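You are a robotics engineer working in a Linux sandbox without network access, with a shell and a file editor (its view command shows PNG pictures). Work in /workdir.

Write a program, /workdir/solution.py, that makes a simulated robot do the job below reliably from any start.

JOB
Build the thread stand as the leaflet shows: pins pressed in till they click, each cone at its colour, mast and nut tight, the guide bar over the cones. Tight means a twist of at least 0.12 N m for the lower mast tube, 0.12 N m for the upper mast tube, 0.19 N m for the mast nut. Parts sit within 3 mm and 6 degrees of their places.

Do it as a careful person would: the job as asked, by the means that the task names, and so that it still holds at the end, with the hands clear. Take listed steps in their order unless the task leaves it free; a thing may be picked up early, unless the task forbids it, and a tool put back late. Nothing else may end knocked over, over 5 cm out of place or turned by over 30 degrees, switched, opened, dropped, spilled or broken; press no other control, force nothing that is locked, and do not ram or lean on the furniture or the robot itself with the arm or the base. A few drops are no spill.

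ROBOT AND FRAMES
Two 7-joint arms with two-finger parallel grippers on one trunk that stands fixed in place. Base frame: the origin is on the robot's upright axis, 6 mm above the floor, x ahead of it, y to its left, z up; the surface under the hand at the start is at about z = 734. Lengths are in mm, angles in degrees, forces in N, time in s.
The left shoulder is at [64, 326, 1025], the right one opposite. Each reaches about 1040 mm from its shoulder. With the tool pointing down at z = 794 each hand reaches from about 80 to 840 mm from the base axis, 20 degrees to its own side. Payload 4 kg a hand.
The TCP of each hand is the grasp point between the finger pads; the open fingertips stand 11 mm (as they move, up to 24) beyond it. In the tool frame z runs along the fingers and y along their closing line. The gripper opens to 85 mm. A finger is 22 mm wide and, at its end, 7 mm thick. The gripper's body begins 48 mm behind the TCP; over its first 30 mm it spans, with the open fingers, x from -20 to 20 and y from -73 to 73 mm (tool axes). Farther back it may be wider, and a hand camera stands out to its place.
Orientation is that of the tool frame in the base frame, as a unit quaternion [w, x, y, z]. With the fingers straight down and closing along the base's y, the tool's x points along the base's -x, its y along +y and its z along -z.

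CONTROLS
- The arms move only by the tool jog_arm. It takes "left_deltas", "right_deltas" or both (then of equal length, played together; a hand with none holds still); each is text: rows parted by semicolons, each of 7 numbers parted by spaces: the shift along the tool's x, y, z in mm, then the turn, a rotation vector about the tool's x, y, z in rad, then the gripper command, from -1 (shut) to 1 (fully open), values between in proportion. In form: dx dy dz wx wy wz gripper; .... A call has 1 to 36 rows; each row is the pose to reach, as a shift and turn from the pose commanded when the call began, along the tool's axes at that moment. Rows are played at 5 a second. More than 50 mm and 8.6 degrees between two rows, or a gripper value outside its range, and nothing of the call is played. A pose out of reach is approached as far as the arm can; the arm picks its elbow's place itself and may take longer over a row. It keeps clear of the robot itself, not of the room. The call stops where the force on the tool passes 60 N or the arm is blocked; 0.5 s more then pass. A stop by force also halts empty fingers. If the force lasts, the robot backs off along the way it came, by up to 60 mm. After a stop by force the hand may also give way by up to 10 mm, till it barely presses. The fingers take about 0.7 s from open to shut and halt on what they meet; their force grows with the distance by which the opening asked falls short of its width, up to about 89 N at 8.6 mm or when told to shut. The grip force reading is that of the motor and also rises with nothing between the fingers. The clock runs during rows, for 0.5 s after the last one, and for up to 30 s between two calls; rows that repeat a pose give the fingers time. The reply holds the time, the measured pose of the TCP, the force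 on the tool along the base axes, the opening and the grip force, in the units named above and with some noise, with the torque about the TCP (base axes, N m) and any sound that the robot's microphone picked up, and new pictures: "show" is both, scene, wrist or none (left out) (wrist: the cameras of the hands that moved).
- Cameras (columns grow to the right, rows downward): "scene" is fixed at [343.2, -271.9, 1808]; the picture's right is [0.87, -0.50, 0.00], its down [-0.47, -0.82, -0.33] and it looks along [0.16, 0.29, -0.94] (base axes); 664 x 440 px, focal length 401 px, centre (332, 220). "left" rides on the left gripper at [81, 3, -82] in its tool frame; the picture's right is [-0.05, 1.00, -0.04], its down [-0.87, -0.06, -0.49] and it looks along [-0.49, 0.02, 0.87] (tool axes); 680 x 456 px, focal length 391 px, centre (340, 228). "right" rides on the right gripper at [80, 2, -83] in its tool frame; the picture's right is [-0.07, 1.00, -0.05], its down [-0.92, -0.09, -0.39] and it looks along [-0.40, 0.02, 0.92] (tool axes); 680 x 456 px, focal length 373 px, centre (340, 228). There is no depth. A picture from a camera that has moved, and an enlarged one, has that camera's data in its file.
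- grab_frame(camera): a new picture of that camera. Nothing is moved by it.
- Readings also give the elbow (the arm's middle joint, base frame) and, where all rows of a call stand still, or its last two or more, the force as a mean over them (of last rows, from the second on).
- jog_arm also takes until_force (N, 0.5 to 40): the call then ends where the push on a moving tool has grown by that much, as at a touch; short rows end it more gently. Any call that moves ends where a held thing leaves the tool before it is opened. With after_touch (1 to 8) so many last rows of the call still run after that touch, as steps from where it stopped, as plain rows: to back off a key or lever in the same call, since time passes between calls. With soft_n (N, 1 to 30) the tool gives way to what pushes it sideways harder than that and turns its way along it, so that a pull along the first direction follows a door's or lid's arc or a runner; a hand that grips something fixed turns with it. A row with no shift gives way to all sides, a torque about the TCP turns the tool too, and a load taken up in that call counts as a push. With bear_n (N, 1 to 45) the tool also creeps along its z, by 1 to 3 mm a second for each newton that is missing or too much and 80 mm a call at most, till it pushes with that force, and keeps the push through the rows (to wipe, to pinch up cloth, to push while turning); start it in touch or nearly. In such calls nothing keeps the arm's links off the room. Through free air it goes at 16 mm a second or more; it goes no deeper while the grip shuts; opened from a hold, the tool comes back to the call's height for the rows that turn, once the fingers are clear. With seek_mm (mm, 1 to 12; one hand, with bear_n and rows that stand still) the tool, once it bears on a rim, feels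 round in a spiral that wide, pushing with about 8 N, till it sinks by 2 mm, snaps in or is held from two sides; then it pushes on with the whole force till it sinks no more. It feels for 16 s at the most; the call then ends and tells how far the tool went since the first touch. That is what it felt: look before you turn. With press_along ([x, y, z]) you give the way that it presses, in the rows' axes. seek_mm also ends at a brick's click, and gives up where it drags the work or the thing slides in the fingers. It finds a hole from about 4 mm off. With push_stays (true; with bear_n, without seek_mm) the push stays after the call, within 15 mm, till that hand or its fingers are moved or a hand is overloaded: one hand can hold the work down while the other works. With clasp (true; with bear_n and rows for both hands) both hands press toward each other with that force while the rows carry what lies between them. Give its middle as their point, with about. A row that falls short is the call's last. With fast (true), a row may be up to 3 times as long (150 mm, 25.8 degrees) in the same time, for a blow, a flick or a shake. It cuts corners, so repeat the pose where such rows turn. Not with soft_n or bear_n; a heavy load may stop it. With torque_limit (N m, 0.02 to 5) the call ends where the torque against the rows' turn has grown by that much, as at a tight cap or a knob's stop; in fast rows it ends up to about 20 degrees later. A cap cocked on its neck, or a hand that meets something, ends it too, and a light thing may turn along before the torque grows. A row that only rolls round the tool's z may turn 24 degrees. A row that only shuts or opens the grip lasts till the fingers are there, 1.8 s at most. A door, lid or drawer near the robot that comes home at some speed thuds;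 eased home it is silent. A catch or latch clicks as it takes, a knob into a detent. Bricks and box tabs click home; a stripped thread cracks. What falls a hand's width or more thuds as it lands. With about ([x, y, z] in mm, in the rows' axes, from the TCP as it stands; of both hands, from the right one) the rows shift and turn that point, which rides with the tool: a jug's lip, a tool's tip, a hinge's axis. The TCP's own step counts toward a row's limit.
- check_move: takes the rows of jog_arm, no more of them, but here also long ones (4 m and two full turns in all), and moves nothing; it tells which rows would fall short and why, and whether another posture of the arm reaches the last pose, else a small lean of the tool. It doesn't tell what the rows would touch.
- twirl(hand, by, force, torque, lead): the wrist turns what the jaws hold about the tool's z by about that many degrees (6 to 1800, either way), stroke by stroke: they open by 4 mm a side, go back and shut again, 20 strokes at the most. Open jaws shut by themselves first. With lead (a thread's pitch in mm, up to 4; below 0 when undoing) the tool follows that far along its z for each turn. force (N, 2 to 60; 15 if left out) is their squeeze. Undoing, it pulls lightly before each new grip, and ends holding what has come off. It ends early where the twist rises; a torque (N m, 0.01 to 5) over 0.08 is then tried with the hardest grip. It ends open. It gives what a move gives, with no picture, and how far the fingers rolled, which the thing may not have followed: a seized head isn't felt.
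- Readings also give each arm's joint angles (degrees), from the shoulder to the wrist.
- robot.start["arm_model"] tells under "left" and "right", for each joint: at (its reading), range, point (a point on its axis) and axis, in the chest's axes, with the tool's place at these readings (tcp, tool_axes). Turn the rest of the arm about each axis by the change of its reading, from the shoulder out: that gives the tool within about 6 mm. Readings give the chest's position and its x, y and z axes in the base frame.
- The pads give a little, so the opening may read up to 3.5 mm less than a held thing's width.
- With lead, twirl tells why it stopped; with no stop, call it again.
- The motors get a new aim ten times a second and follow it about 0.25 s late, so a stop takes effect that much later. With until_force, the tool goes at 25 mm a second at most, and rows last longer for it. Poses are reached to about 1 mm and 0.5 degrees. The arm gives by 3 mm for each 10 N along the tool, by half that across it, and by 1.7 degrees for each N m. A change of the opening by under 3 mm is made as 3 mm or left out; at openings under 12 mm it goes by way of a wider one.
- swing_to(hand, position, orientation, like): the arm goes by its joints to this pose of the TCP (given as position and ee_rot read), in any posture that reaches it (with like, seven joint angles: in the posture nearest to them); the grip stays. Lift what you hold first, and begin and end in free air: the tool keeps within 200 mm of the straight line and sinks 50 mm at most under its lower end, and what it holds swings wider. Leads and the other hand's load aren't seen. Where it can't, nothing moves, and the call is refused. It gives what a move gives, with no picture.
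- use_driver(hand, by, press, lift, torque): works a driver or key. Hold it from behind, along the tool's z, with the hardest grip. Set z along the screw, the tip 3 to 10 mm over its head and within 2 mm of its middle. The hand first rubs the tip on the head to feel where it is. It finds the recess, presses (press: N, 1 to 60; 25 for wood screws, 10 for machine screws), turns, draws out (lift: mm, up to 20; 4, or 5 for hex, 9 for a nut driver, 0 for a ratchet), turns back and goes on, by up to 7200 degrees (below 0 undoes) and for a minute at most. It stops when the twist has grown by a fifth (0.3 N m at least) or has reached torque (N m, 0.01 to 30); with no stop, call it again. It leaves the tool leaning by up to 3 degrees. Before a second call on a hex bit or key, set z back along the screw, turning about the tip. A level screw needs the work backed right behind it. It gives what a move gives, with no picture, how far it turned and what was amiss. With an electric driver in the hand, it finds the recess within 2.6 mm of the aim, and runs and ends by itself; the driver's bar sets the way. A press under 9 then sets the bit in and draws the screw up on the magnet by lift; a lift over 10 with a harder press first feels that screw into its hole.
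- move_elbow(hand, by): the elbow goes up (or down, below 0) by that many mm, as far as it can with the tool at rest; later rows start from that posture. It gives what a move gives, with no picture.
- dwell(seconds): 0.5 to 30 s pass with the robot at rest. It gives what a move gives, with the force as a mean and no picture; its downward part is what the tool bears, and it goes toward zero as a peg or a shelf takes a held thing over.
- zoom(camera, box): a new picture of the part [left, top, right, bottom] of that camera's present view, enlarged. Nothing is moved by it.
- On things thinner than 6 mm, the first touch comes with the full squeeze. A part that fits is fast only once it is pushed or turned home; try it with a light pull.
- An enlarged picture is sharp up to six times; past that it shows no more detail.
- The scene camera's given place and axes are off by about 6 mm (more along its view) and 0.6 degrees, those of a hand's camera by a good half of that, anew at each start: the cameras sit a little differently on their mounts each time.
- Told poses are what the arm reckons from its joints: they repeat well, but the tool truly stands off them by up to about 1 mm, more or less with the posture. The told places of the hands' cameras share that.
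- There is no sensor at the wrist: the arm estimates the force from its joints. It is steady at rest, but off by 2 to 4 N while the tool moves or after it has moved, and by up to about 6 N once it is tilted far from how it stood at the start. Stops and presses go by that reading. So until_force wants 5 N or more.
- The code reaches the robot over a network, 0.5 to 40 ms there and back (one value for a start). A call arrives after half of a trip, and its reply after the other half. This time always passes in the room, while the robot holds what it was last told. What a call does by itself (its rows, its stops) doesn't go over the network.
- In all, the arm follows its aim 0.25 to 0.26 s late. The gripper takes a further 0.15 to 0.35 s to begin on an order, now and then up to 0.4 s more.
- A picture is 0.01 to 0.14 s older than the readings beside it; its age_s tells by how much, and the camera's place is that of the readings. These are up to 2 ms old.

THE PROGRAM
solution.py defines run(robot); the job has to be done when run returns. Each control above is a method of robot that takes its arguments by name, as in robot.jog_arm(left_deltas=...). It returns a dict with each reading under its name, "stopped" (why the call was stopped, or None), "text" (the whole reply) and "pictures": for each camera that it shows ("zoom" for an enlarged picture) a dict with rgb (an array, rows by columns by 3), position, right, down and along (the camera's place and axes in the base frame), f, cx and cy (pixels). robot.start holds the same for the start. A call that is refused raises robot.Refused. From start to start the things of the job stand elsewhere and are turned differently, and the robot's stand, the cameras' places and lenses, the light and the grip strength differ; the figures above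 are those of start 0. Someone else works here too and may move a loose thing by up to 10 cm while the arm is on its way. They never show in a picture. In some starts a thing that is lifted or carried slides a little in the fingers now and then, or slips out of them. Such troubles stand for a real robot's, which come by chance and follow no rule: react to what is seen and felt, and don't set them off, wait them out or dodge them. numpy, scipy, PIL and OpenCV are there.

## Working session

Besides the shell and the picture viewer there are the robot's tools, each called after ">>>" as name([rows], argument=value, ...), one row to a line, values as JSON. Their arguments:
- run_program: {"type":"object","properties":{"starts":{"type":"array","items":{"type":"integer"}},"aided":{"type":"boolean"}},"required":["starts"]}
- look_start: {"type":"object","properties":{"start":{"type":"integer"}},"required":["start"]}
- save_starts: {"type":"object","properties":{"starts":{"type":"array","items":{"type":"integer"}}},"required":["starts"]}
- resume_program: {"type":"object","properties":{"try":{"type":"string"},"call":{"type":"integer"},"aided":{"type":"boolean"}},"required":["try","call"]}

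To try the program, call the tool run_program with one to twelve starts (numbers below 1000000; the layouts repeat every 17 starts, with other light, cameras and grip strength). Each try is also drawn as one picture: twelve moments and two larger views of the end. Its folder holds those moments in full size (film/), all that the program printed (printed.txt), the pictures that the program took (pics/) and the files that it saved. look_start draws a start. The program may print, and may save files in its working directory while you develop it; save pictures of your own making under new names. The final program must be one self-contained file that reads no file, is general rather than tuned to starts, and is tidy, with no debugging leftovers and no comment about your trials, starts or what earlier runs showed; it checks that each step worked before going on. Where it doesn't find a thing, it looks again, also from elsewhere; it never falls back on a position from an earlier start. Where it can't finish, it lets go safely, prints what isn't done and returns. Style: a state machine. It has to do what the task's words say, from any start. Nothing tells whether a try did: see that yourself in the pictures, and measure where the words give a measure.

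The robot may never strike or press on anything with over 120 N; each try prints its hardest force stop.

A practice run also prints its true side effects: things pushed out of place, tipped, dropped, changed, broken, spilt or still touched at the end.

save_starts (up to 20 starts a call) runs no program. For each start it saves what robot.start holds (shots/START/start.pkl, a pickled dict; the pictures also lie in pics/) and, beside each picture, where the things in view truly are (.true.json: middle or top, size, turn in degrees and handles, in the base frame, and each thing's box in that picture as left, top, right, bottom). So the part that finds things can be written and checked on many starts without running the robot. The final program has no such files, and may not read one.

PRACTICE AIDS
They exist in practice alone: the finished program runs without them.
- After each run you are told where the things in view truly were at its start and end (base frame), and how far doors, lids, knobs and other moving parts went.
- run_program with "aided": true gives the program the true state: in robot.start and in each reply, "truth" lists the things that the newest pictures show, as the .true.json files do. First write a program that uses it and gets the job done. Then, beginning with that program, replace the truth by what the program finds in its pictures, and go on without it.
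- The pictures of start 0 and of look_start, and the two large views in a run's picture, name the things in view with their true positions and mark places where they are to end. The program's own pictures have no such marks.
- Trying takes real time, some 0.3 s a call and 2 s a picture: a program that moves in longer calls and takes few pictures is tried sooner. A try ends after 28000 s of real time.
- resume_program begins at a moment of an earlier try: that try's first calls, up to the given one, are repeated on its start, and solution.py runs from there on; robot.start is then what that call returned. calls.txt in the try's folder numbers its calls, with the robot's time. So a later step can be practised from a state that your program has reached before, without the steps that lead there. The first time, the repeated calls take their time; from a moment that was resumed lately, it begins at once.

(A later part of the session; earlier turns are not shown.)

```bash
cd /workdir; cat src/70_builder.py
```

```text
# ----------------------------------------------------------- state machine

MOST_STATES, MOST_TRIES, MOST_SETBACKS, MOST_SURVEYS = 500, 8, 25, 5


class Builder:
    """Builds the stand. Each state is a method that returns the next state."""

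    def __init__(self, robot):
        self.robot = robot
        self.arms = [Arm(robot, side) for side in ("left", "right")]
        self.bench = Bench()
        self.planner = Planner(self.bench, self.arms)
        self.step = self.grasp = self.stage = self.place = self.placed = self.spot = None
        self.fast = False
        self.setbacks = self.surveys = self.fumbles = self.drags = 0

    def run(self):
        state = self.begin
        for _ in range(MOST_STATES):
            if state == self.finish or self.setbacks > MOST_SETBACKS:
                break
            try:
                LOG('>', state.__name__)
                state = state()
            except (Setback, self.robot.Refused) as setback:
                print(f"Setback: {setback}")
                self.setbacks += 1
                state = self.recover
        self.finish()

    # Moving and looking

    def other(self, arm):
        return self.arms[arm is self.arms[0]]

    def post_watcher(self, watcher, way=()):
        """Puts an arm out of the other arm's way; if it can be, where it looks at the stand."""
        planner, worker = self.planner, self.other(watcher)
        way = [worker.pose, *way]
        stand = self.bench.base.middle + UP * 100 if self.bench.base else np.array([650, 0, 850])
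        for aside in (0, 200, 400, 600):
            target = stand + aside * heading(110.0 * watcher.sign)
            if (watcher.watched is not None and norm(watcher.watched - target) < 40
                    and planner.apart(watcher, watcher.pose, worker, way)):
                return
            for pose in planner.viewpoints(watcher, target, 110 * watcher.sign, 60, 500):
                if planner.apart(watcher, pose, worker, way):
                    stops = next(planner.routes(watcher, pose), None)
                    if stops and watcher.can_follow(watcher.course([watcher.pose, *stops])):
                        watcher.move(*stops, brisk=not watcher.load)
                        watcher.watched = target
                        return
        raise Setback(f"the {watcher.side} arm can't make way")

    def go(self, arm, goal, then=None):
        """Moves a hand to a goal, provided that it can go on to the pose then."""
        arm.watched = None
        self.planner.failed.append(then or goal)
        for stops in itertools.islice(self.planner.routes(arm, goal), 2):
            way = arm.course([arm.pose, *stops, then or goal])
            self.post_watcher(self.other(arm), way)
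            if arm.can_follow(way):
                self.planner.failed.pop()
                return arm.move(*stops, brisk=not (arm.load or then))
        raise Setback(f"the {arm.side} arm finds no way")

    def look_from(self, arm, sights):
        """Pictures for those of the sights (target, yaw, slant, distance) that the arm gets to."""
        views = []
        arm.opening = 0 if arm.load else OPEN
        for sight in sights:
            for pose in itertools.islice(self.planner.viewpoints(arm, *sight), 0, 9, 4):
                with contextlib.suppress(Setback):
                    self.go(arm, pose)
                    views.append(arm.snap())
                    break
        return views

    def look_at_seat(self, part):
        """Looks with both hands at a part near its seat. Returns the pictures and the seat."""
        bench, step, arm = self.bench, self.step, self.arm
        self.post_watcher(self.other(arm))
        near = arm.snap()
        far = self.other(arm).snap((part.middle + bench.seat(step).p) / 2, 90)
        far.blank(arm.pose, hand_boxes(arm.width))
        screens = [part, *bench.parts()]
        base = fit(bench.base, [near], (6, 4, 2, 1, 1), (2, 2, 0), (0, 0, 2), screens=screens)
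        if base.score > SURE:
            bench.base = base
        seat, support = bench.seat(step), bench.base
        if step.onto:
            support = Part(step.onto.shape, bench.seat(step.onto))
            screens = [other for other in screens if norm(other.pose.p - support.pose.p) > 1]
            seen = fit(support, [near], (2, 1, 0.7), (0.5, 0.5, 0), screens=screens)
            if seen.score > LIKELY:
                seat, support = seat.shifted(seen.middle - support.middle), seen
            LOG('support', seen.score, seen.pose.p-bench.seat(step.onto).p)
        anchor = max((fit(thing, [far], (4, 2, 1, 0.7), (2, 2, 2), screens=screens)
                      for thing in (support, bench.base)), key=lambda thing: min(thing.score, 0.3))
        LOG('base', base.score, base.pose.p, 'anchor', anchor.shape.name, anchor.score, anchor.middle-(support if anchor.shape is support.shape else bench.base).middle)
        if anchor.score > LIKELY:
            known = support if anchor.shape is support.shape else bench.base
            far.camera = far.camera.shifted(known.middle - anchor.middle)
        elif base.score < SURE:
            SHOW([near, far], [part, support, bench.base])
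            bench.base.score = 0
            raise Setback("the base is not where it was")
        return [near, far], seat

    # States

    def begin(self):
        """Brings each arm to its own side, with its elbow up."""
        for arm in self.arms[::-1]:
            pose = arm.viewpoint(*self.tour(arm)[0])
            if arm.joints[1] < 0:
                arm.unfold(pose)
            else:
                arm.move(pose, brisk=True)
        return self.survey

    def tour(self, arm):
        """Sights that cover an arm's side of the table; they differ from survey to survey."""
        sights = [(np.array([830, 0, 830]), yaw * arm.sign, 55, 560) for yaw in (145, 122)]
        row = (500, 280, 60) if arm.sign > 0 else (-580, -320, -60)
        for k, spin in enumerate((130, 0, -130)):
            for y in row[::(-1) ** k]:
                target = np.array([570, y, 745]) + 50 * bool(self.surveys) * heading(130.0 * self.surveys)
                sights.append((target, azimuth(target - arm.shoulder) + spin * arm.sign, 25, 370))
        return sights

    def survey(self):
        """Looks over the whole table for the base and the parts."""
        bench = self.bench
        views = [view for arm in self.arms for view in self.look_from(arm, self.tour(arm))]
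        self.surveys += 1
        if not bench.base:
            bench.leaflet = find_leaflet(calibrate(self.arms, views), bench.table)
        bench.find_base(views)
        untouched = not bench.mounted()
        if untouched:
            refine_calibration(self.arms, views, [bench.base])
        bench.loose = []
        bench.find_parts(views, anywhere=not self.step or self.surveys == MOST_SURVEYS)
        if untouched:
            refine_calibration(self.arms, views, [bench.base, *bench.loose])
            bench.check_parts(views, list(bench.loose))
        bench.map_table(views)
        LOG('size', bench.kit.size, 'table', bench.table, bench.base.pose.p, bench.base.pose.tilt, len(views), [(p.shape.name, p.middle.round().tolist(), round(float(p.score),2), round(p.pose.tilt)) for p in bench.loose])
        return self.survey if self.surveys < 2 and any(map(bench.missing, bench.kit.shapes)) else self.choose

    def choose(self):
        """Picks the leaflet's next step, a part for it, and the way to take that part."""
        bench, planner = self.bench, self.planner
        steps = [step for step in bench.kit.steps if not step.done]
        if not steps:
            return self.inspect
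        if planner.shortfall(bench.base.pose) > -4 and self.drags < 3 and not bench.mounted():
            return self.fetch_base
        self.step = step = min(steps, key=lambda step: (
            step.number, -norm(bench.seat(step).p - self.arms[step.number % 2].shoulder)))
        step.tries += 1
        parts = [part for part in bench.loose if part.shape is step.shape]
        if step.tries > MOST_TRIES or not parts:
            return self.survey if not parts and self.surveys < MOST_SURVEYS else self.finish
        self.stage, self.grasp, self.fumbles = None, None, 0
        seated = [part for part in parts if bench.on_seat(part, step)]
        if seated:
            self.grasp = cheapest(planner.all_grasps(seated, [0] if step.twist else None))
        else:
            self.grasp = planner.transfer(planner.all_grasps(parts), bench.seat(step))
            if not self.grasp:
                self.grasp, self.stage = planner.way_round(parts[0], bench.seat(step))
        if not self.grasp:
            raise Setback(f"no hand reaches the {step.shape.name}")
        LOG('PLAN', step.shape.name, self.grasp.arm.side, self.grasp.cost, self.grasp.pose.p, 'lean', 180-self.grasp.pose.tilt, 'seated' if seated else '', self.stage and self.stage.p)
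        self.arm = self.grasp.arm
        return self.approach

    def fetch_base(self):
        """Draws the base nearer by its stud, so that a hand can turn the nut on the mast."""
        bench = self.bench
        self.drags += 1
        grasp, pull = cheapest(self.planner.all_grasps([bench.base])), self.planner.drag()
        if not (grasp and pull):
            raise Setback("the base can't be drawn nearer")
        self.arm = arm = grasp.arm
        arm.opening = 50
        self.go(arm, grasp.pose.shifted(UP * 60), grasp.pose)
        stud = bench.base.pose.at(bench.kit.base.stud)
        self.sight_base(bench.base.pose)
        pose = grasp.pose.shifted(bench.base.pose.at(bench.kit.base.stud) - stud)
        arm.grip(grasp.width + LEEWAY)
        arm.move(pose.shifted(UP * 15))
        arm.lower(pose)
        arm.grip(0)
        bench.base.score = 0
        if abs(arm.width - grasp.width) > 3:
            raise Setback("the base's stud is not between the fingers")
        start = arm.pose
        arm.jog(arm.course([start, start.shifted(pull[1])], 6), until_force=30)
        moved = bench.base.pose.shifted((arm.pose.p - start.p) * [1, 1, 0])
        LOG('drag', pull, moved.p)
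        arm.grip(50)
        arm.move(arm.pose.shifted(UP * 90))
        self.sight_base(moved)
        return self.choose

    def sight_base(self, pose):
        """Finds the base under the hand, turned about its stud by whatever angle."""
        shape, views = self.bench.kit.base, [self.arm.snap()]
        base = max((fit(Part(shape, pose.turned(turn(UP * angle), pose.at(shape.stud))), views,
                        (6, 4, 2, 1, 1), (3, 3, 0), (0, 0, 3)) for angle in range(-25, 26, 5)),
                   key=lambda base: base.score)
        SHOW(views, [base])
        if base.score < SURE:
            self.bench.base.score = 0
            raise Setback("the base is not where it was")
        self.bench.base = base

    def approach(self):
        """Brings the hand over the part, and looks whether that is still there."""
        _, arm, part, pose, width = self.grasp
        load = Part(part.shape, pose.inverse() * part.pose)
        arm.opening = width + LEEWAY
        self.go(arm, self.planner.above(pose, load), pose)
        view = arm.snap(part.middle, 35 + norm(part.skin - part.middle).max())
        screens = [other for other in self.bench.parts(part) if not other.overlaps(part)]
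        seen = fit(part, [view], (3, 2, 1, 0.7, 0.7), (2, 2, 0.05), (0.02, 0.02, 1), screens=screens)
        LOG('seen', seen.score, part.score, seen.middle-part.middle); SHOW([view], [seen])
        if seen.score < LIKELY or norm(seen.middle - part.middle) > 4:
            raise Setback(f"the {part.shape.name} is not where it was")
        self.grasp, part.pose = self.grasp._replace(pose=seen.pose * load.pose.inverse()), seen.pose
        return self.take

    def take(self):
        _, arm, part, pose, width = self.grasp
        arm.lower(pose)
        if norm(arm.pose.p - pose.p) > 2.5:
            self.planner.failed.append(pose)
            raise Setback(f"the fingers met something beside the {part.shape.name}")
        hold = arm.pose.inverse() * part.pose
        arm.grip(0)
        LOG('width', arm.width, width, hold.p)
        if abs(arm.width - width) > 2.5 + 0.1 * width:
            raise Setback(f"the {part.shape.name} is not between the fingers")
        arm.load = Part(part.shape, hold)
        self.bench.loose.remove(part)
        return self.fasten if self.bench.on_seat(part, self.step) else self.carry

    def carry(self):
        """Brings the part over its seat, or over the spot where it is to be put down."""
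        arm, step = self.arm, self.step
        option = self.planner.placing(arm, arm.load, arm.width, self.stage or self.bench.seat(step),
                                      self.bench.obstacles(), arm.pose)
        if not option:
            raise Setback(f"the {step.shape.name} can't be put in place as it is held")
        self.place = option[1]
        LOG('place', option[0], self.place.p, 180-self.place.tilt, arm.posture(self.place.p, self.place.R))
        hover = self.place.shifted(UP * (HOVER if self.stage else HOVER + step.mouth))
        if step.number > 5 and not self.stage:
            hover = hover.shifted(-12 * heading(azimuth(hover.R[:, 0])))
        self.go(arm, hover, self.place)
        return self.put_down if self.stage else self.align

    def put_down(self):
        arm = self.arm
        arm.lower(self.place.shifted(-6 * UP))
        self.spot, arm.load = arm.pose.p, None
        arm.grip(arm.width + LEEWAY)
        return self.search

    def align(self):
        """Measures how the part sits in the fingers and where its seat is."""
        arm, step = self.arm, self.step
        for _ in range(3):
            part = Part(step.shape, arm.pose * arm.load.pose)
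            views, seat = self.look_at_seat(part)
            held = max((fit(part, views, reaches, (2, 0.5, 2), (0.5, 3, 0.5), axes=arm.pose.R,
                            screens=self.bench.mounted())
                        for reaches in ((2, 1, 0.7, 0.7), (8, 6, 4, 3, 2, 1, 0.7, 0.7))),
                       key=lambda held: held.score)
            LOG('held', held.score, arm.pose.local(held.pose.p)-arm.load.pose.p, angle_between(held.pose.axis, part.pose.axis), 'off', held.pose.p-seat.p, arm.width); SHOW(views, [held, self.bench.base, *self.bench.mounted()])
            if held.score < 0.2:
                raise Setback(f"the {step.shape.name} is not seen in the hand")
            arm.load.pose = arm.pose.inverse() * held.pose
            R = seat.R @ held.pose.R.T if step.shape is self.bench.kit.bar else swing(held.pose.axis, seat.axis)
            self.place = arm.pose.turned(R, held.pose.p).shifted(seat.p - held.pose.p)
            if norm(held.skin - part.skin).max() < 3:
                return self.insert
            arm.move(self.place.shifted(UP * (HOVER + step.mouth)))
        raise Setback(f"the {step.shape.name} keeps shifting in the fingers")

    def insert(self):
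        """Lowers the part onto its seat, and feels for the way in if it catches."""
        arm, step, place = self.arm, self.step, self.place

        def caught():
            return arm.pose.p[2] - place.p[2] > step.play + min(3, (step.mouth - step.play) * 0.6)

        arm.move(place.shifted(UP * (step.mouth + 5)), step=8)
        arm.lower(place.shifted(-3 * UP))
        LOG('height', arm.pose.p - place.p)
        if caught():
            arm.bear(12, 4)
            LOG('BEAR', arm.pose.p - place.p)
        if caught():
            arm.bear(10, 3, seek_mm=2.5)
            LOG('SEEK', arm.pose.p - place.p)
            arm.lower(Pose([*arm.pose.p[:2], place.p[2] - 3], arm.pose.R))
        if caught():
            raise Setback(f"the {step.shape.name} does not go onto its seat")
        return self.fasten

    def fasten(self):
        """Chooses what makes the part fast; a screwed part has to be held along the tool's axis."""
        kit, step, load = self.bench.kit, self.step, self.arm.load
        self.placed, self.fast = Part(step.shape, self.arm.pose * load.pose), not step.play
        if step.shape is kit.pin:
            return self.press
        if step.shape is kit.bar:
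            return self.swivel
        centred = load.pose.tilt > 177.5 and norm(load.pose.at(step.shape.grips[0].high)[:2]) < 1.2
        return self.screw if step.twist and centred else self.release

    def press(self):
        arm = self.arm
        for force in (30, 44):
            reply = arm.bear(force, 6)
            LOG('press', force, reply.get('heard'), (arm.pose * arm.load.pose).p - self.bench.seat(self.step).p, reply['stopped'])
            if "snap" in reply["text"]:
                break
        arm.bear(5, 4)
        self.placed.pose, self.fast = self.bench.seat(self.step), True
        return self.release

    def swivel(self):
        """Turns the guide bar about the mast till it is over the cones."""
        arm, bar = self.arm, self.placed.pose
        R = turn(UP * wrap(azimuth(self.bench.base.pose.R[:, 0]) - azimuth(bar.R[:, 0])))
        arm.move(arm.pose.turned(R, bar.p), step=2)
        self.placed.pose = bar.turned(R, bar.p)
        return self.release

    def screw(self):
        arm, step = self.arm, self.step
        arm.load, self.spot = None, arm.pose.p
        for _ in range(5):
            reply = arm.read(self.robot.twirl(hand=arm.side, by=1800, force=30, torque=step.twist, lead=1.25))
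            arm.opening = arm.width
            LOG('twirl', reply.get('fingers rolled'), reply['stopped'], arm.pose.p)
            if reply["stopped"]:
                break
        self.fast = "torque asked for" in (reply["stopped"] or "")
        if self.fast:
            self.placed.pose = self.bench.seat(step)
        return self.release

    def release(self):
        arm = self.arm
        arm.load, self.spot = None, arm.pose.p
        arm.grip(self.grasp.width + LEEWAY)
        arm.move(self.planner.above(arm.pose, Part(self.step.shape, arm.pose.inverse() * self.placed.pose)),
                 step=20)
        return self.verify

    def verify(self):
        """Looks whether the part is home. One that only rests on its seat is taken anew."""
        bench, step = self.bench, self.step
        views, seat = self.look_at_seat(self.placed)
        screens = [other for other in bench.mounted() if not other.overlaps(self.placed)]
        part = fit(self.placed, views, (4, 3, 2, 1, 0.7, 0.7), (1, 1, 2), (1, 1, 2), screens=screens)
        error = seat.inverse() * part.pose
        askew = step.shape is bench.kit.bar and abs(azimuth(error.R[:, 0])) > 1.2
        LOG('VERIFY', step.shape.name, part.score, error.p, error.tilt, azimuth(error.R[:, 0]), self.fast); SHOW(views, [part])
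        if part.score < 0.2 or not bench.on_seat(part, step):
            raise Setback(f"the {step.shape.name} is not on its seat")
        if self.fast and error.p[2] < 2 and not askew:
            step.done = True
        else:
            bench.loose.append(part)
        return self.choose

    def recover(self):
        """Goes on from whatever a setback has left."""
        arm, bench = self.arm, self.bench
        if not bench.base:
            return self.survey if self.surveys < MOST_SURVEYS else self.finish
        if arm.load:
            arm.grip(0)
            if arm.width < 4:
                arm.load, self.spot = None, arm.pose.p
        if not arm.load and arm.opening == 0:
            arm.grip(arm.width + LEEWAY)
        if not bench.base.score:
            return self.find_base
        if arm.load:
            self.fumbles += 1
            if self.fumbles > 2:
                self.stage = self.grasp.part.pose
            return self.carry if self.fumbles < 6 else self.finish
        if self.grasp and self.grasp.part in bench.loose:
            self.spot = self.grasp.part.middle
        return self.search if self.grasp else self.choose

    def look_round(self, spot):
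        """Pictures of a spot of the table from several sides."""
        target, views = np.r_[spot[:2], self.bench.table + 20], []
        for arm in sorted(self.arms, key=lambda arm: (bool(arm.load), norm(target - arm.shoulder))):
            if len(views) < 4:
                spins = np.array([-130, -45, 45, 130]) * (1 if arm.sign * arm.joints[6] > 0 else -1)
                views += self.look_from(arm, [(target, azimuth(target - arm.shoulder) + spin, 27, 310)
                                              for spin in spins])
        return views

    def find_base(self):
        self.bench.find_base(self.look_round(self.bench.base.middle))
        return self.recover

    def search(self):
        """Looks again round the spot where a part was lost or put down."""
        bench, spot = self.bench, self.spot[:2]
        views = self.look_round(spot)
        near = [part for part in bench.loose if norm(part.middle[:2] - spot) < 110]
        bench.check_parts(views, near)
        bench.find_parts(views, around=spot)
        bench.mistaken += [part for part in near if bench.missing(part.shape) and part.score < 0.33
                           and not any(map(part.overlaps, bench.loose))]
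        LOG('search', spot, len(views), [(p.shape.name, p.middle.round().tolist(), round(float(p.score),2), round(p.pose.tilt)) for p in bench.loose if norm(p.middle[:2]-spot)<230]); SHOW(views, bench.loose)
        return self.survey if self.surveys < 3 and any(map(bench.missing, bench.kit.shapes)) else self.choose

    def inspect(self):
        return self.finish

    def finish(self):
        """Takes the hands clear, and tells what is not done."""
        for arm in (self.arm, self.other(self.arm)):
            with contextlib.suppress(Setback, self.robot.Refused):
                self.post_watcher(arm)
        undone = [step.shape.name for step in self.bench.kit.steps if not step.done] if self.bench.kit else ["all"]
        print(f"Not done: {', '.join(undone)}." if undone else "The thread stand is built.")


def run(robot):
    Builder(robot).run()
```

```bash
cd /workdir; cat src/10_geometry.py src/20_shapes.py src/40_arm.py
```

```text
import collections
import contextlib
import functools
import itertools

import cv2
import numpy as np
from scipy import ndimage
from scipy.optimize import least_squares
from scipy.spatial import cKDTree
from scipy.spatial.transform import Rotation

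UP = np.array([0.0, 0.0, 1.0])


# ---------------------------------------------------------------- geometry

def norm(v):
    return np.linalg.norm(v, axis=-1)


def unit(v):
    v = np.asarray(v, float)
    return v / np.maximum(norm(v), 1e-9)[..., None]


def dot(a, b):
    return np.einsum("...i,...i->...", a, b)


def turn(vector):
    """Rotation matrix of a rotation vector in degrees."""
    return Rotation.from_rotvec(np.array(vector, float), degrees=True).as_matrix()


def heading(angle):
    """Level unit vector at an azimuth in degrees."""
    a = np.radians(angle)
    return np.stack([np.cos(a), np.sin(a), np.zeros_like(a)], -1)


def azimuth(v):
    return np.degrees(np.arctan2(v[..., 1], v[..., 0]))


def angle_between(a, b):
    return np.degrees(np.arctan2(norm(np.cross(a, b)), dot(a, b)))


def wrap(angle):
    return (angle + 180.0) % 360.0 - 180.0


def swing(a, b):
    """The shortest rotation that takes direction a to direction b."""
    axis = np.cross(a, b) + 1e-8 * np.cross(a, [0.6, 0.8, 0.0])
    return turn(unit(axis) * angle_between(a, b)[..., None])


class Pose:
    """A frame: its origin p and its axes, the columns of R."""

    def __init__(self, p=(0, 0, 0), R=None):
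        self.p = np.array(p, float)
        self.R = np.eye(3) if R is None else np.array(R, float)

    @property
    def axis(self):
        return self.R[:, 2]

    @property
    def tilt(self):
        return angle_between(self.axis, UP)

    @property
    def angle(self):
        return np.degrees(Rotation.from_matrix(self.R).magnitude())

    def __mul__(self, other):
        return Pose(self.p + self.R @ other.p, self.R @ other.R)

    def inverse(self):
        return Pose(-self.R.T @ self.p, self.R.T)

    def at(self, local):
        return np.asarray(local, float) @ self.R.T + self.p

    def local(self, points):
        return (np.asarray(points, float) - self.p) @ self.R

    def shifted(self, by):
        return Pose(self.p + by, self.R)

    def turned(self, R, about):
        return Pose(about + R @ (self.p - about), R @ self.R)

    def nudged(self, step):
        """Shifted and turned along its own axes, by mm and degrees."""
        return self * Pose(step[:3], turn(step[3:6]))



# ------------------------------------------------------------------- parts

# Lowest and highest hue (degrees), saturation and value (0 to 1) of each paint.
PAINTS = {
    "red": ((-28, 0.42, 0.15), (21, 1, 1)),
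    "yellow": ((28, 0.30, 0.25), (72, 1, 1)),
    "green": ((80, 0.15, 0.10), (180, 1, 1)),
    "blue": ((195, 0.20, 0.15), (265, 1, 1)),
    "brass": ((20, 0.55, 0.15), (65, 1, 1)),
    "steel": ((-60, 0, 0.10), (300, 0.6, 1)),
    "pale": ((-60, 0, 0.5), (300, 0.4, 1)),
    "black": ((-60, 0, 0), (300, 0.4, 0.48)),
}
COLOURS = ("red", "yellow", "green", "blue")

# Sizes of a kit whose pins stand 64 mm apart. Profiles are (radius, height).
PIN = [(0, 0), (3.7, 0), (3.7, 10.1), (7.2, 10.1), (7.2, 13), (3.8, 13), (3.8, 71.9),
       (1.9, 76.3), (0, 76.3)]
TUBE = [(0, 0), (8.3, 0), (8.3, 4.2), (10.5, 4.2), (10.5, 15.2), (6.3, 15.2), (6.3, 96), (3.8, 96)]
LOWER = TUBE + [(3.8, 104.2), (2.9, 106.3), (0, 106.3)]
UPPER = TUBE + [(3.8, 121), (2.9, 122.6), (0, 122.6)]
HOLDER = [(4.3, 0), (18.4, 0), (18.4, 3.9), (12.9, 3.9), (12.9, 19.5), (8.7, 30.8), (4.3, 30.8)]
CONE = [(13.5, 0), (21.1, 0), (21.1, 4.8), (25.7, 8.5), (17.9, 75.9), (11.5, 77.6),
        (10.4, 85.4), (7.6, 85.4)]
NUT = [(4.2, 0), (8.9, 0), (8.9, 4.3), (13.1, 4.3), (13.1, 13.6), (4.2, 13.6)]
ROW = (-96, -32, 32, 96)
BASE_HEIGHT, BOARD_HEIGHT = 17.3, 8.7

# A place to take a part by: an upright stretch of it, its width, and the ways the hand may face.
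Grip = collections.namedtuple("Grip", "low high width yaws")


def line(a, b, spacing=4.0):
    """Points along an edge, each with the stretch of the edge that it stands for."""
    a, b = np.array(a, float), np.array(b, float)
    count = int(np.ceil(norm(b - a) / spacing))
    step = (b - a) / count
    return np.c_[a + np.outer(np.arange(count) + 0.5, step), np.tile(step, (count, 1))]


def ring(centre, radius):
    count = int(np.clip(2 * radius, 8, 32))
    out = radius * heading(np.arange(count) * 360 / count)
    return np.c_[centre + out, np.cross(UP, out) * 2 * np.pi / count]


def rectangle(centre, half_x, half_y, spacing=4.0):
    corners = np.array([(-1, -1, 0), (1, -1, 0), (1, 1, 0), (-1, 1, 0), (-1, -1, 0)])
    corners = centre + corners * [half_x, half_y, 0]
    return np.vstack([line(a, b, spacing) for a, b in itertools.pairwise(corners)])


def sheet(centre, half_x, half_y, spacing=6.0):
    x, y = (np.linspace(-h, h, int(2 * h / spacing) + 2) for h in (half_x, half_y))
    return centre + np.array([(a, b, 0) for a in x for b in y])


class Lathe:
    """A round part. Its frame has z along its axis and its origin in its foot."""
    long_way, turns = UP, range(0, 360, 10)

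    def __init__(self, name, profile, paint, size, *grips):
        self.name = name
        self.r, self.z = size * np.array(profile, float).T
        self.radius, self.length = self.r.max(), self.z.max()
        self.middle = UP * self.length / 2
        self.spots = [(paint, UP * self.length * share) for share in (0.3, 0.5, 0.7)]
        self.normals = unit(np.c_[np.diff(self.z), -np.diff(self.r)])
        corners = np.c_[self.r, 0 * self.r, self.z]
        self.flanks = np.vstack([line(a, b) for a, b, n in zip(corners, corners[1:], self.normals)
                                 if n[0] > 0.5])
        bends = np.diff(np.r_[-180, azimuth(self.normals), 180])
        self.rims = np.vstack([ring(UP * z, r) for r, z, bend in zip(self.r, self.z, bends)
                               if r > 0 and bend > 30])
        self.skin = np.vstack([self.rims, *(ring(UP * p[2], p[0]) for p in self.flanks)])[:, :3]
        self.grips = [Grip(UP * low, UP * high, 2 * self.radius_at(low + 3), self.turns)
                      for low, high in size * np.array(grips)]

    def radius_at(self, z):
        return np.interp(z, self.z + 1e-6 * np.arange(len(self.z)), self.r, 0, 0)

    def edges(self, eye):
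        """The outline and the rims that are seen from a point of its frame."""
        r, _, z, dr, _, dz = self.flanks.T
        cosine = (r + dr / dz * (eye[2] - z)) / max(norm(eye[:2]), 1e-6)
        parts = [self.rims]
        for side in (1, -1):
            out = heading(azimuth(eye) + side * np.degrees(np.arccos(np.clip(cosine, -1, 1))))
            flank = np.c_[out[:, :2] * r[:, None], z, out[:, :2] * dr[:, None], dz]
            parts.append(flank[abs(cosine) < 1])
        edges = np.vstack(parts)
        points = edges[:, :3]
        rays = unit(eye - points)
        nearest = -dot(points[:, :2], rays[:, :2]) / (dot(rays[:, :2], rays[:, :2]) + 1e-9)
        levels = np.unique(np.r_[self.z - 0.05, self.z + 0.05])
        ways = np.c_[(levels - points[:, 2:]) / (rays[:, 2:] + 1e-9), nearest, 1 + 0 * nearest]
        passed = points[:, None] + np.maximum(ways, 0)[..., None] * rays[:, None]
        inside = norm(passed[..., :2]) < self.radius_at(passed[..., 2]) - 0.2
        return edges[~(inside & (ways > 0.5)).any(1)]

    def rest(self, tilt, way, level):
        """Its pose on a level surface, leant one way, with its middle over the origin."""
        R = turn(heading(way + 90.0) * tilt)
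        p = -R @ self.middle
        p[2] = level - (self.skin @ R[2]).min()
        return Pose(p, R)

    def lying_tilt(self):
        return min(range(60, 120), key=lambda tilt: self.rest(tilt, 0, 0).at(self.middle)[2])


class Base:
    """The base plate. Its origin is the middle of its top, x runs along the holes."""
    name, long_way = "base", (1, 0, 0)

    def __init__(self, size):
        self.middle = np.zeros(3)
        self.half = size * np.array([130.8, 50.3])
        self.holes = size * np.array([(x, -17.5, 0) for x in ROW])
        self.labels = size * np.array([(x, -43.1, 0) for x in ROW])
        self.stud = size * np.array([0, 34.85, 0])
        self.outline = np.vstack([rectangle(self.middle, *self.half, 12),
                                  *(ring(hole, 3.8 * size) for hole in self.holes),
                                  *(rectangle(p, 10.55 * size, 3.3 * size) for p in self.labels)])
        self.outline[:, 3:] = 4 * unit(self.outline[:, 3:])
        self.spots = [("pale", size * np.array([x, y, 0])) for x in (-115, 115) for y in (-30, 38)]
        self.skin = np.vstack([sheet(self.middle, *self.half), self.stud + UP * 10 * size])
        self.grips = [Grip(self.stud + UP * 2, self.stud + UP * 9, 7.6 * size, Lathe.turns)]

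    def edges(self, eye):
        return self.outline

    def rest(self, tilt, way, level):
        return Pose(UP * (level + BASE_HEIGHT), turn(UP * way))


class Bar:
    """The guide bar. Its origin is the foot of its hub, its stem runs along -y."""
    name, long_way, turns = "guide bar", (1, 0, 0), [0]

    def __init__(self, size):
        eyelets = [ring((x, -52.3, 11.7), 3.3) for x in ROW]
        beam = rectangle((0, -52.3, 11.7), 108.4, 7.4, 8)
        beam = beam[(abs(beam[:, 0]) > 7) | (beam[:, 1] < -50)]
        stem = [line((x, -45, 11.7), (x, -11, 11.7)) for x in (-6.8, 6.8)]
        hub = [ring(UP * 15.6, 10.6), ring(UP * 15.6, 4.2)]
        self.outline = size * np.vstack([beam, *eyelets, *stem, *hub])
        self.outline[:, 3:] = 4 * unit(self.outline[:, 3:])
        self.middle = size * np.array([0, -35, 7.8])
        spots = [(0, -52.3), (-82, -52.3), (82, -52.3), (0, -15), (-48, -52.3), (48, -52.3), (0, -34)]
        self.spots = [("white", size * np.array([x, y, 11.7])) for x, y in spots]
        top = self.outline[:, :3]
        self.skin = np.vstack([top, top * [1, 1, -1] + UP * 15.6 * size])
        places = [(0, -28.5, (90, 270))] + [(x, -52.3, (0, 180)) for x in (-30, 30)]
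        self.grips = [Grip(size * np.array([x, y, 2]), size * np.array([x, y, 10]), 14 * size, yaws)
                      for x, y, yaws in places]

    def edges(self, eye):
        return self.outline

    def rest(self, tilt, way, level):
        R = turn(UP * way) @ turn([tilt, 0, 0])
        p = -R @ self.middle
        p[2] = level - (self.skin @ R[2]).min()
        return Pose(p, R)


# -------------------------------------------------------------------- arms

UPPER_ARM, FOREARM, WRIST, STRETCH = 420.8, 314.4, 309.6, 722.0
OPEN = 85.0


class Setback(Exception):
    """A step did not work and has to be tried anew."""


def tool_axes(yaw, lean=(0, 0, 0)):
    """The tool pointing down, its camera toward yaw, then leant by a turn."""
    return turn(lean) @ turn(np.multiply.outer(yaw, UP)) @ np.diag([1.0, -1.0, -1.0])


class Arm:
    def __init__(self, robot, side):
        self.robot, self.side = robot, side
        self.sign = 1 if side == "left" else -1
        self.model = robot.start["arm_model"][side]
        self.chest = Pose(robot.start["chest position"], np.transpose(robot.start["chest axes"]))
        self.shoulder = self.chest.at([*self.model["point"][0][:2], 0])
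        self.lens_error, self.joint_error = np.zeros(6), np.zeros(7)
        self.read(robot.start)
        self.opening, self.load, self.watched = OPEN, None, None
        picture = robot.start["pictures"][side]
        self.lens = self.pose.inverse() * camera_pose(picture)
        self.focal, self.middle = picture["f"], np.array([picture["cx"], picture["cy"]])

    def read(self, reply):
        def reading(name):
            return np.array(reply[f"{self.side}_{name}"], float)

        R = Rotation.from_quat(np.roll(reading("ee_rot"), -1)).as_matrix()
        self.told, self.elbow = Pose(reading("position"), R), reading("elbow")
        self.width, self.joints = float(reading("width")), reading("joint angles")
        self.hinges, link = [], self.chest
        for point, axis, angle in zip(self.model["point"], self.model["axis"],
                                      self.joints - self.model["at"]):
            self.hinges.append((link.at(point), link.R @ axis))
            link = link * Pose().turned(turn(angle * unit(axis)), np.array(point))
        self.pose = self.trued(self.told, self.hinges)
        return reply

    def trued(self, pose, hinges):
        """A pose that the arm has told, rid of the errors of its joints' readings."""
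        for (point, axis), error in zip(hinges, self.joint_error):
            pose = pose.turned(turn(axis * error), point)
        return pose

    def posture(self, p, R):
        """Stretch of the arm, bend and roll of its wrist, with the elbow up."""
        span = p - WRIST * R[..., 2] - self.shoulder
        stretch = norm(span)
        cosine = (FOREARM**2 + stretch**2 - UPPER_ARM**2) / (2 * FOREARM * stretch)
        rise = (np.arcsin(span[..., 2] / stretch) - np.arccos(np.clip(cosine, -1, 1)))[..., None]
        forearm = heading(azimuth(span)) * np.cos(rise) + UP * np.sin(rise)
        roll = np.degrees(np.arctan2(dot(forearm, R[..., 1]), dot(forearm, R[..., 0])))
        return stretch, angle_between(forearm, R[..., 2]), roll

    def strain(self, p, R):
        """0 for an easy pose of the tool, 1 at the limits of the joints."""
        stretch, bend, roll = self.posture(p, R)
        return np.max([(stretch - 660) / (STRETCH - 660), (320 - stretch) / 50, (bend - 98) / 16,
                       (30 - bend) / 18, (abs(roll) - 120) / 42, 0 * roll], axis=0)

    def course(self, stops, step=48.0, angle=8.2):
        """Poses, a row apart, that lead through the stops and ease into each."""
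        def bearing(p, axis):
            return azimuth(p - WRIST * axis - self.shoulder)

        def coordinates(pose):
            lean = Rotation.from_matrix(swing(-UP, pose.axis)).as_rotvec(degrees=True)
            spin = azimuth(turn(-lean) @ pose.R[:, 0]) - bearing(pose.p, pose.axis)
            roll = self.posture(pose.p, pose.R)[2]
            if np.allclose(pose.R, self.pose.R, atol=0.15) and norm(pose.p - self.pose.p) < 350:
                roll = -self.sign * self.joints[6]
            return np.r_[pose.p, lean, roll + wrap(spin - roll)]

        def pose_at(c):
            return Pose(c[:3], tool_axes(c[6] + bearing(c[:3], turn(c[3:6]) @ -UP), c[3:6]))

        poses = []
        for a, b in itertools.pairwise(map(coordinates, stops)):
            pieces = [p.inverse() * q for p, q in itertools.pairwise(map(pose_at, np.linspace(a, b, 11)))]
            rows = 10 * max(max(norm(piece.p) / step, piece.angle / angle) for piece in pieces)
            if rows > 1e-3:
                speeds = np.r_[0.6, np.ones(int(np.ceil(max(rows - 1.35, 0)))), 0.6, 0.15]
                poses += map(pose_at, a + np.outer(np.cumsum(speeds) / speeds.sum(), b - a))
        return poses + stops[-1:]

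    def deltas(self, poses):
        rows, twist = [], np.zeros(3)
        for pose in poses:
            step = self.pose.inverse() * pose
            short = Rotation.from_matrix(step.R).as_rotvec()
            twist = min(short, short - 2 * np.pi * unit(short), key=lambda way: norm(way - twist))
            rows.append(" ".join(f"{v:.5f}" for v in (*step.p, *twist, 2 * self.opening / OPEN - 1)))
        return {f"{self.side}_deltas": ";".join(rows)}

    def jog(self, poses, **options):
        return self.read(self.robot.jog_arm(**self.deltas(poses), **options))

    def move(self, *stops, step=48.0, brisk=False):
        poses = self.course([self.pose, *stops], step, 16.0 if brisk else 8.2)
        while poses:
            count = 1
            while count < min(36, len(poses)) and (self.pose.inverse() * poses[count]).angle < 160:
                count += 1
            stopped, end = self.jog(poses[:count], fast=brisk)["stopped"], poses[count - 1]
            if not stopped and 4 < norm(self.pose.p - end.p) < 40:
                stopped = self.jog(self.course([self.pose, end]))["stopped"]
            if stopped or norm(self.pose.p - end.p) > 10:
                raise Setback(f"the {self.side} arm {stopped or 'fell short'}")
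            poses = poses[count:]

    def can_follow(self, poses):
        some = poses[::-(len(poses) // 36 + 1)][::-1]
        return "every row is in reach" in self.robot.check_move(**self.deltas(some))["text"]

    def lower(self, pose):
        """Goes down toward a pose till it touches something. Returns the reply."""
        reply = self.jog(self.course([self.pose, pose], 3.5)[:36], until_force=8)
        if reply["stopped"] and "force" not in reply["stopped"]:
            raise Setback(f"the {self.side} arm {reply['stopped']}")
        return reply

    def bear(self, force, rows, **options):
        """Presses straight down."""
        return self.jog([self.pose] * rows, bear_n=force, press_along=(-self.pose.R[2]).tolist(), **options)

    def grip(self, opening):
        self.opening = min(opening, OPEN)
        self.jog([self.pose])

    def unfold(self, pose):
        """Goes to a pose in free air by the joints, and ends with the elbow up."""
        _, bend, roll = self.posture(pose.p, pose.R)
        like = [-self.sign * azimuth(pose.p - WRIST * pose.axis - self.shoulder),
                25, 0, 75, 0, bend, -self.sign * roll]
        self.read(self.robot.swing_to(
            hand=self.side, position=pose.p.tolist(), like=[float(a) for a in like],
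            orientation=np.roll(Rotation.from_matrix(pose.R).as_quat(), 1).tolist()))

    def viewpoint(self, target, yaw, slant, distance):
        """The tool's pose from which its camera looks at a point."""
        pitch = angle_between(self.lens.axis, UP)
        R = tool_axes(yaw, heading(yaw + 90.0) * (slant - pitch))
        return Pose(target - R @ self.lens.at(UP * distance), R)

    def snap(self, target=None, extent=None):
        """A picture of the hand's camera; with a target, enlarged to that many mm round it."""
        if target is not None:
            ray = (self.pose * self.lens).local(target)
            half = self.middle * max(extent * self.focal / ray[2] / self.middle[1], 1 / 6)
            if half[0] < 0.85 * self.middle[0]:
                spot = np.clip(self.middle + self.focal * ray[:2] / ray[2], half, 2 * self.middle - half)
                box = np.r_[spot - half, spot + half].astype(int).tolist()
                return View(self, self.robot.zoom(camera=self.side, box=box)["pictures"]["zoom"])
        return View(self, self.robot.grab_frame(camera=self.side)["pictures"][self.side])
```

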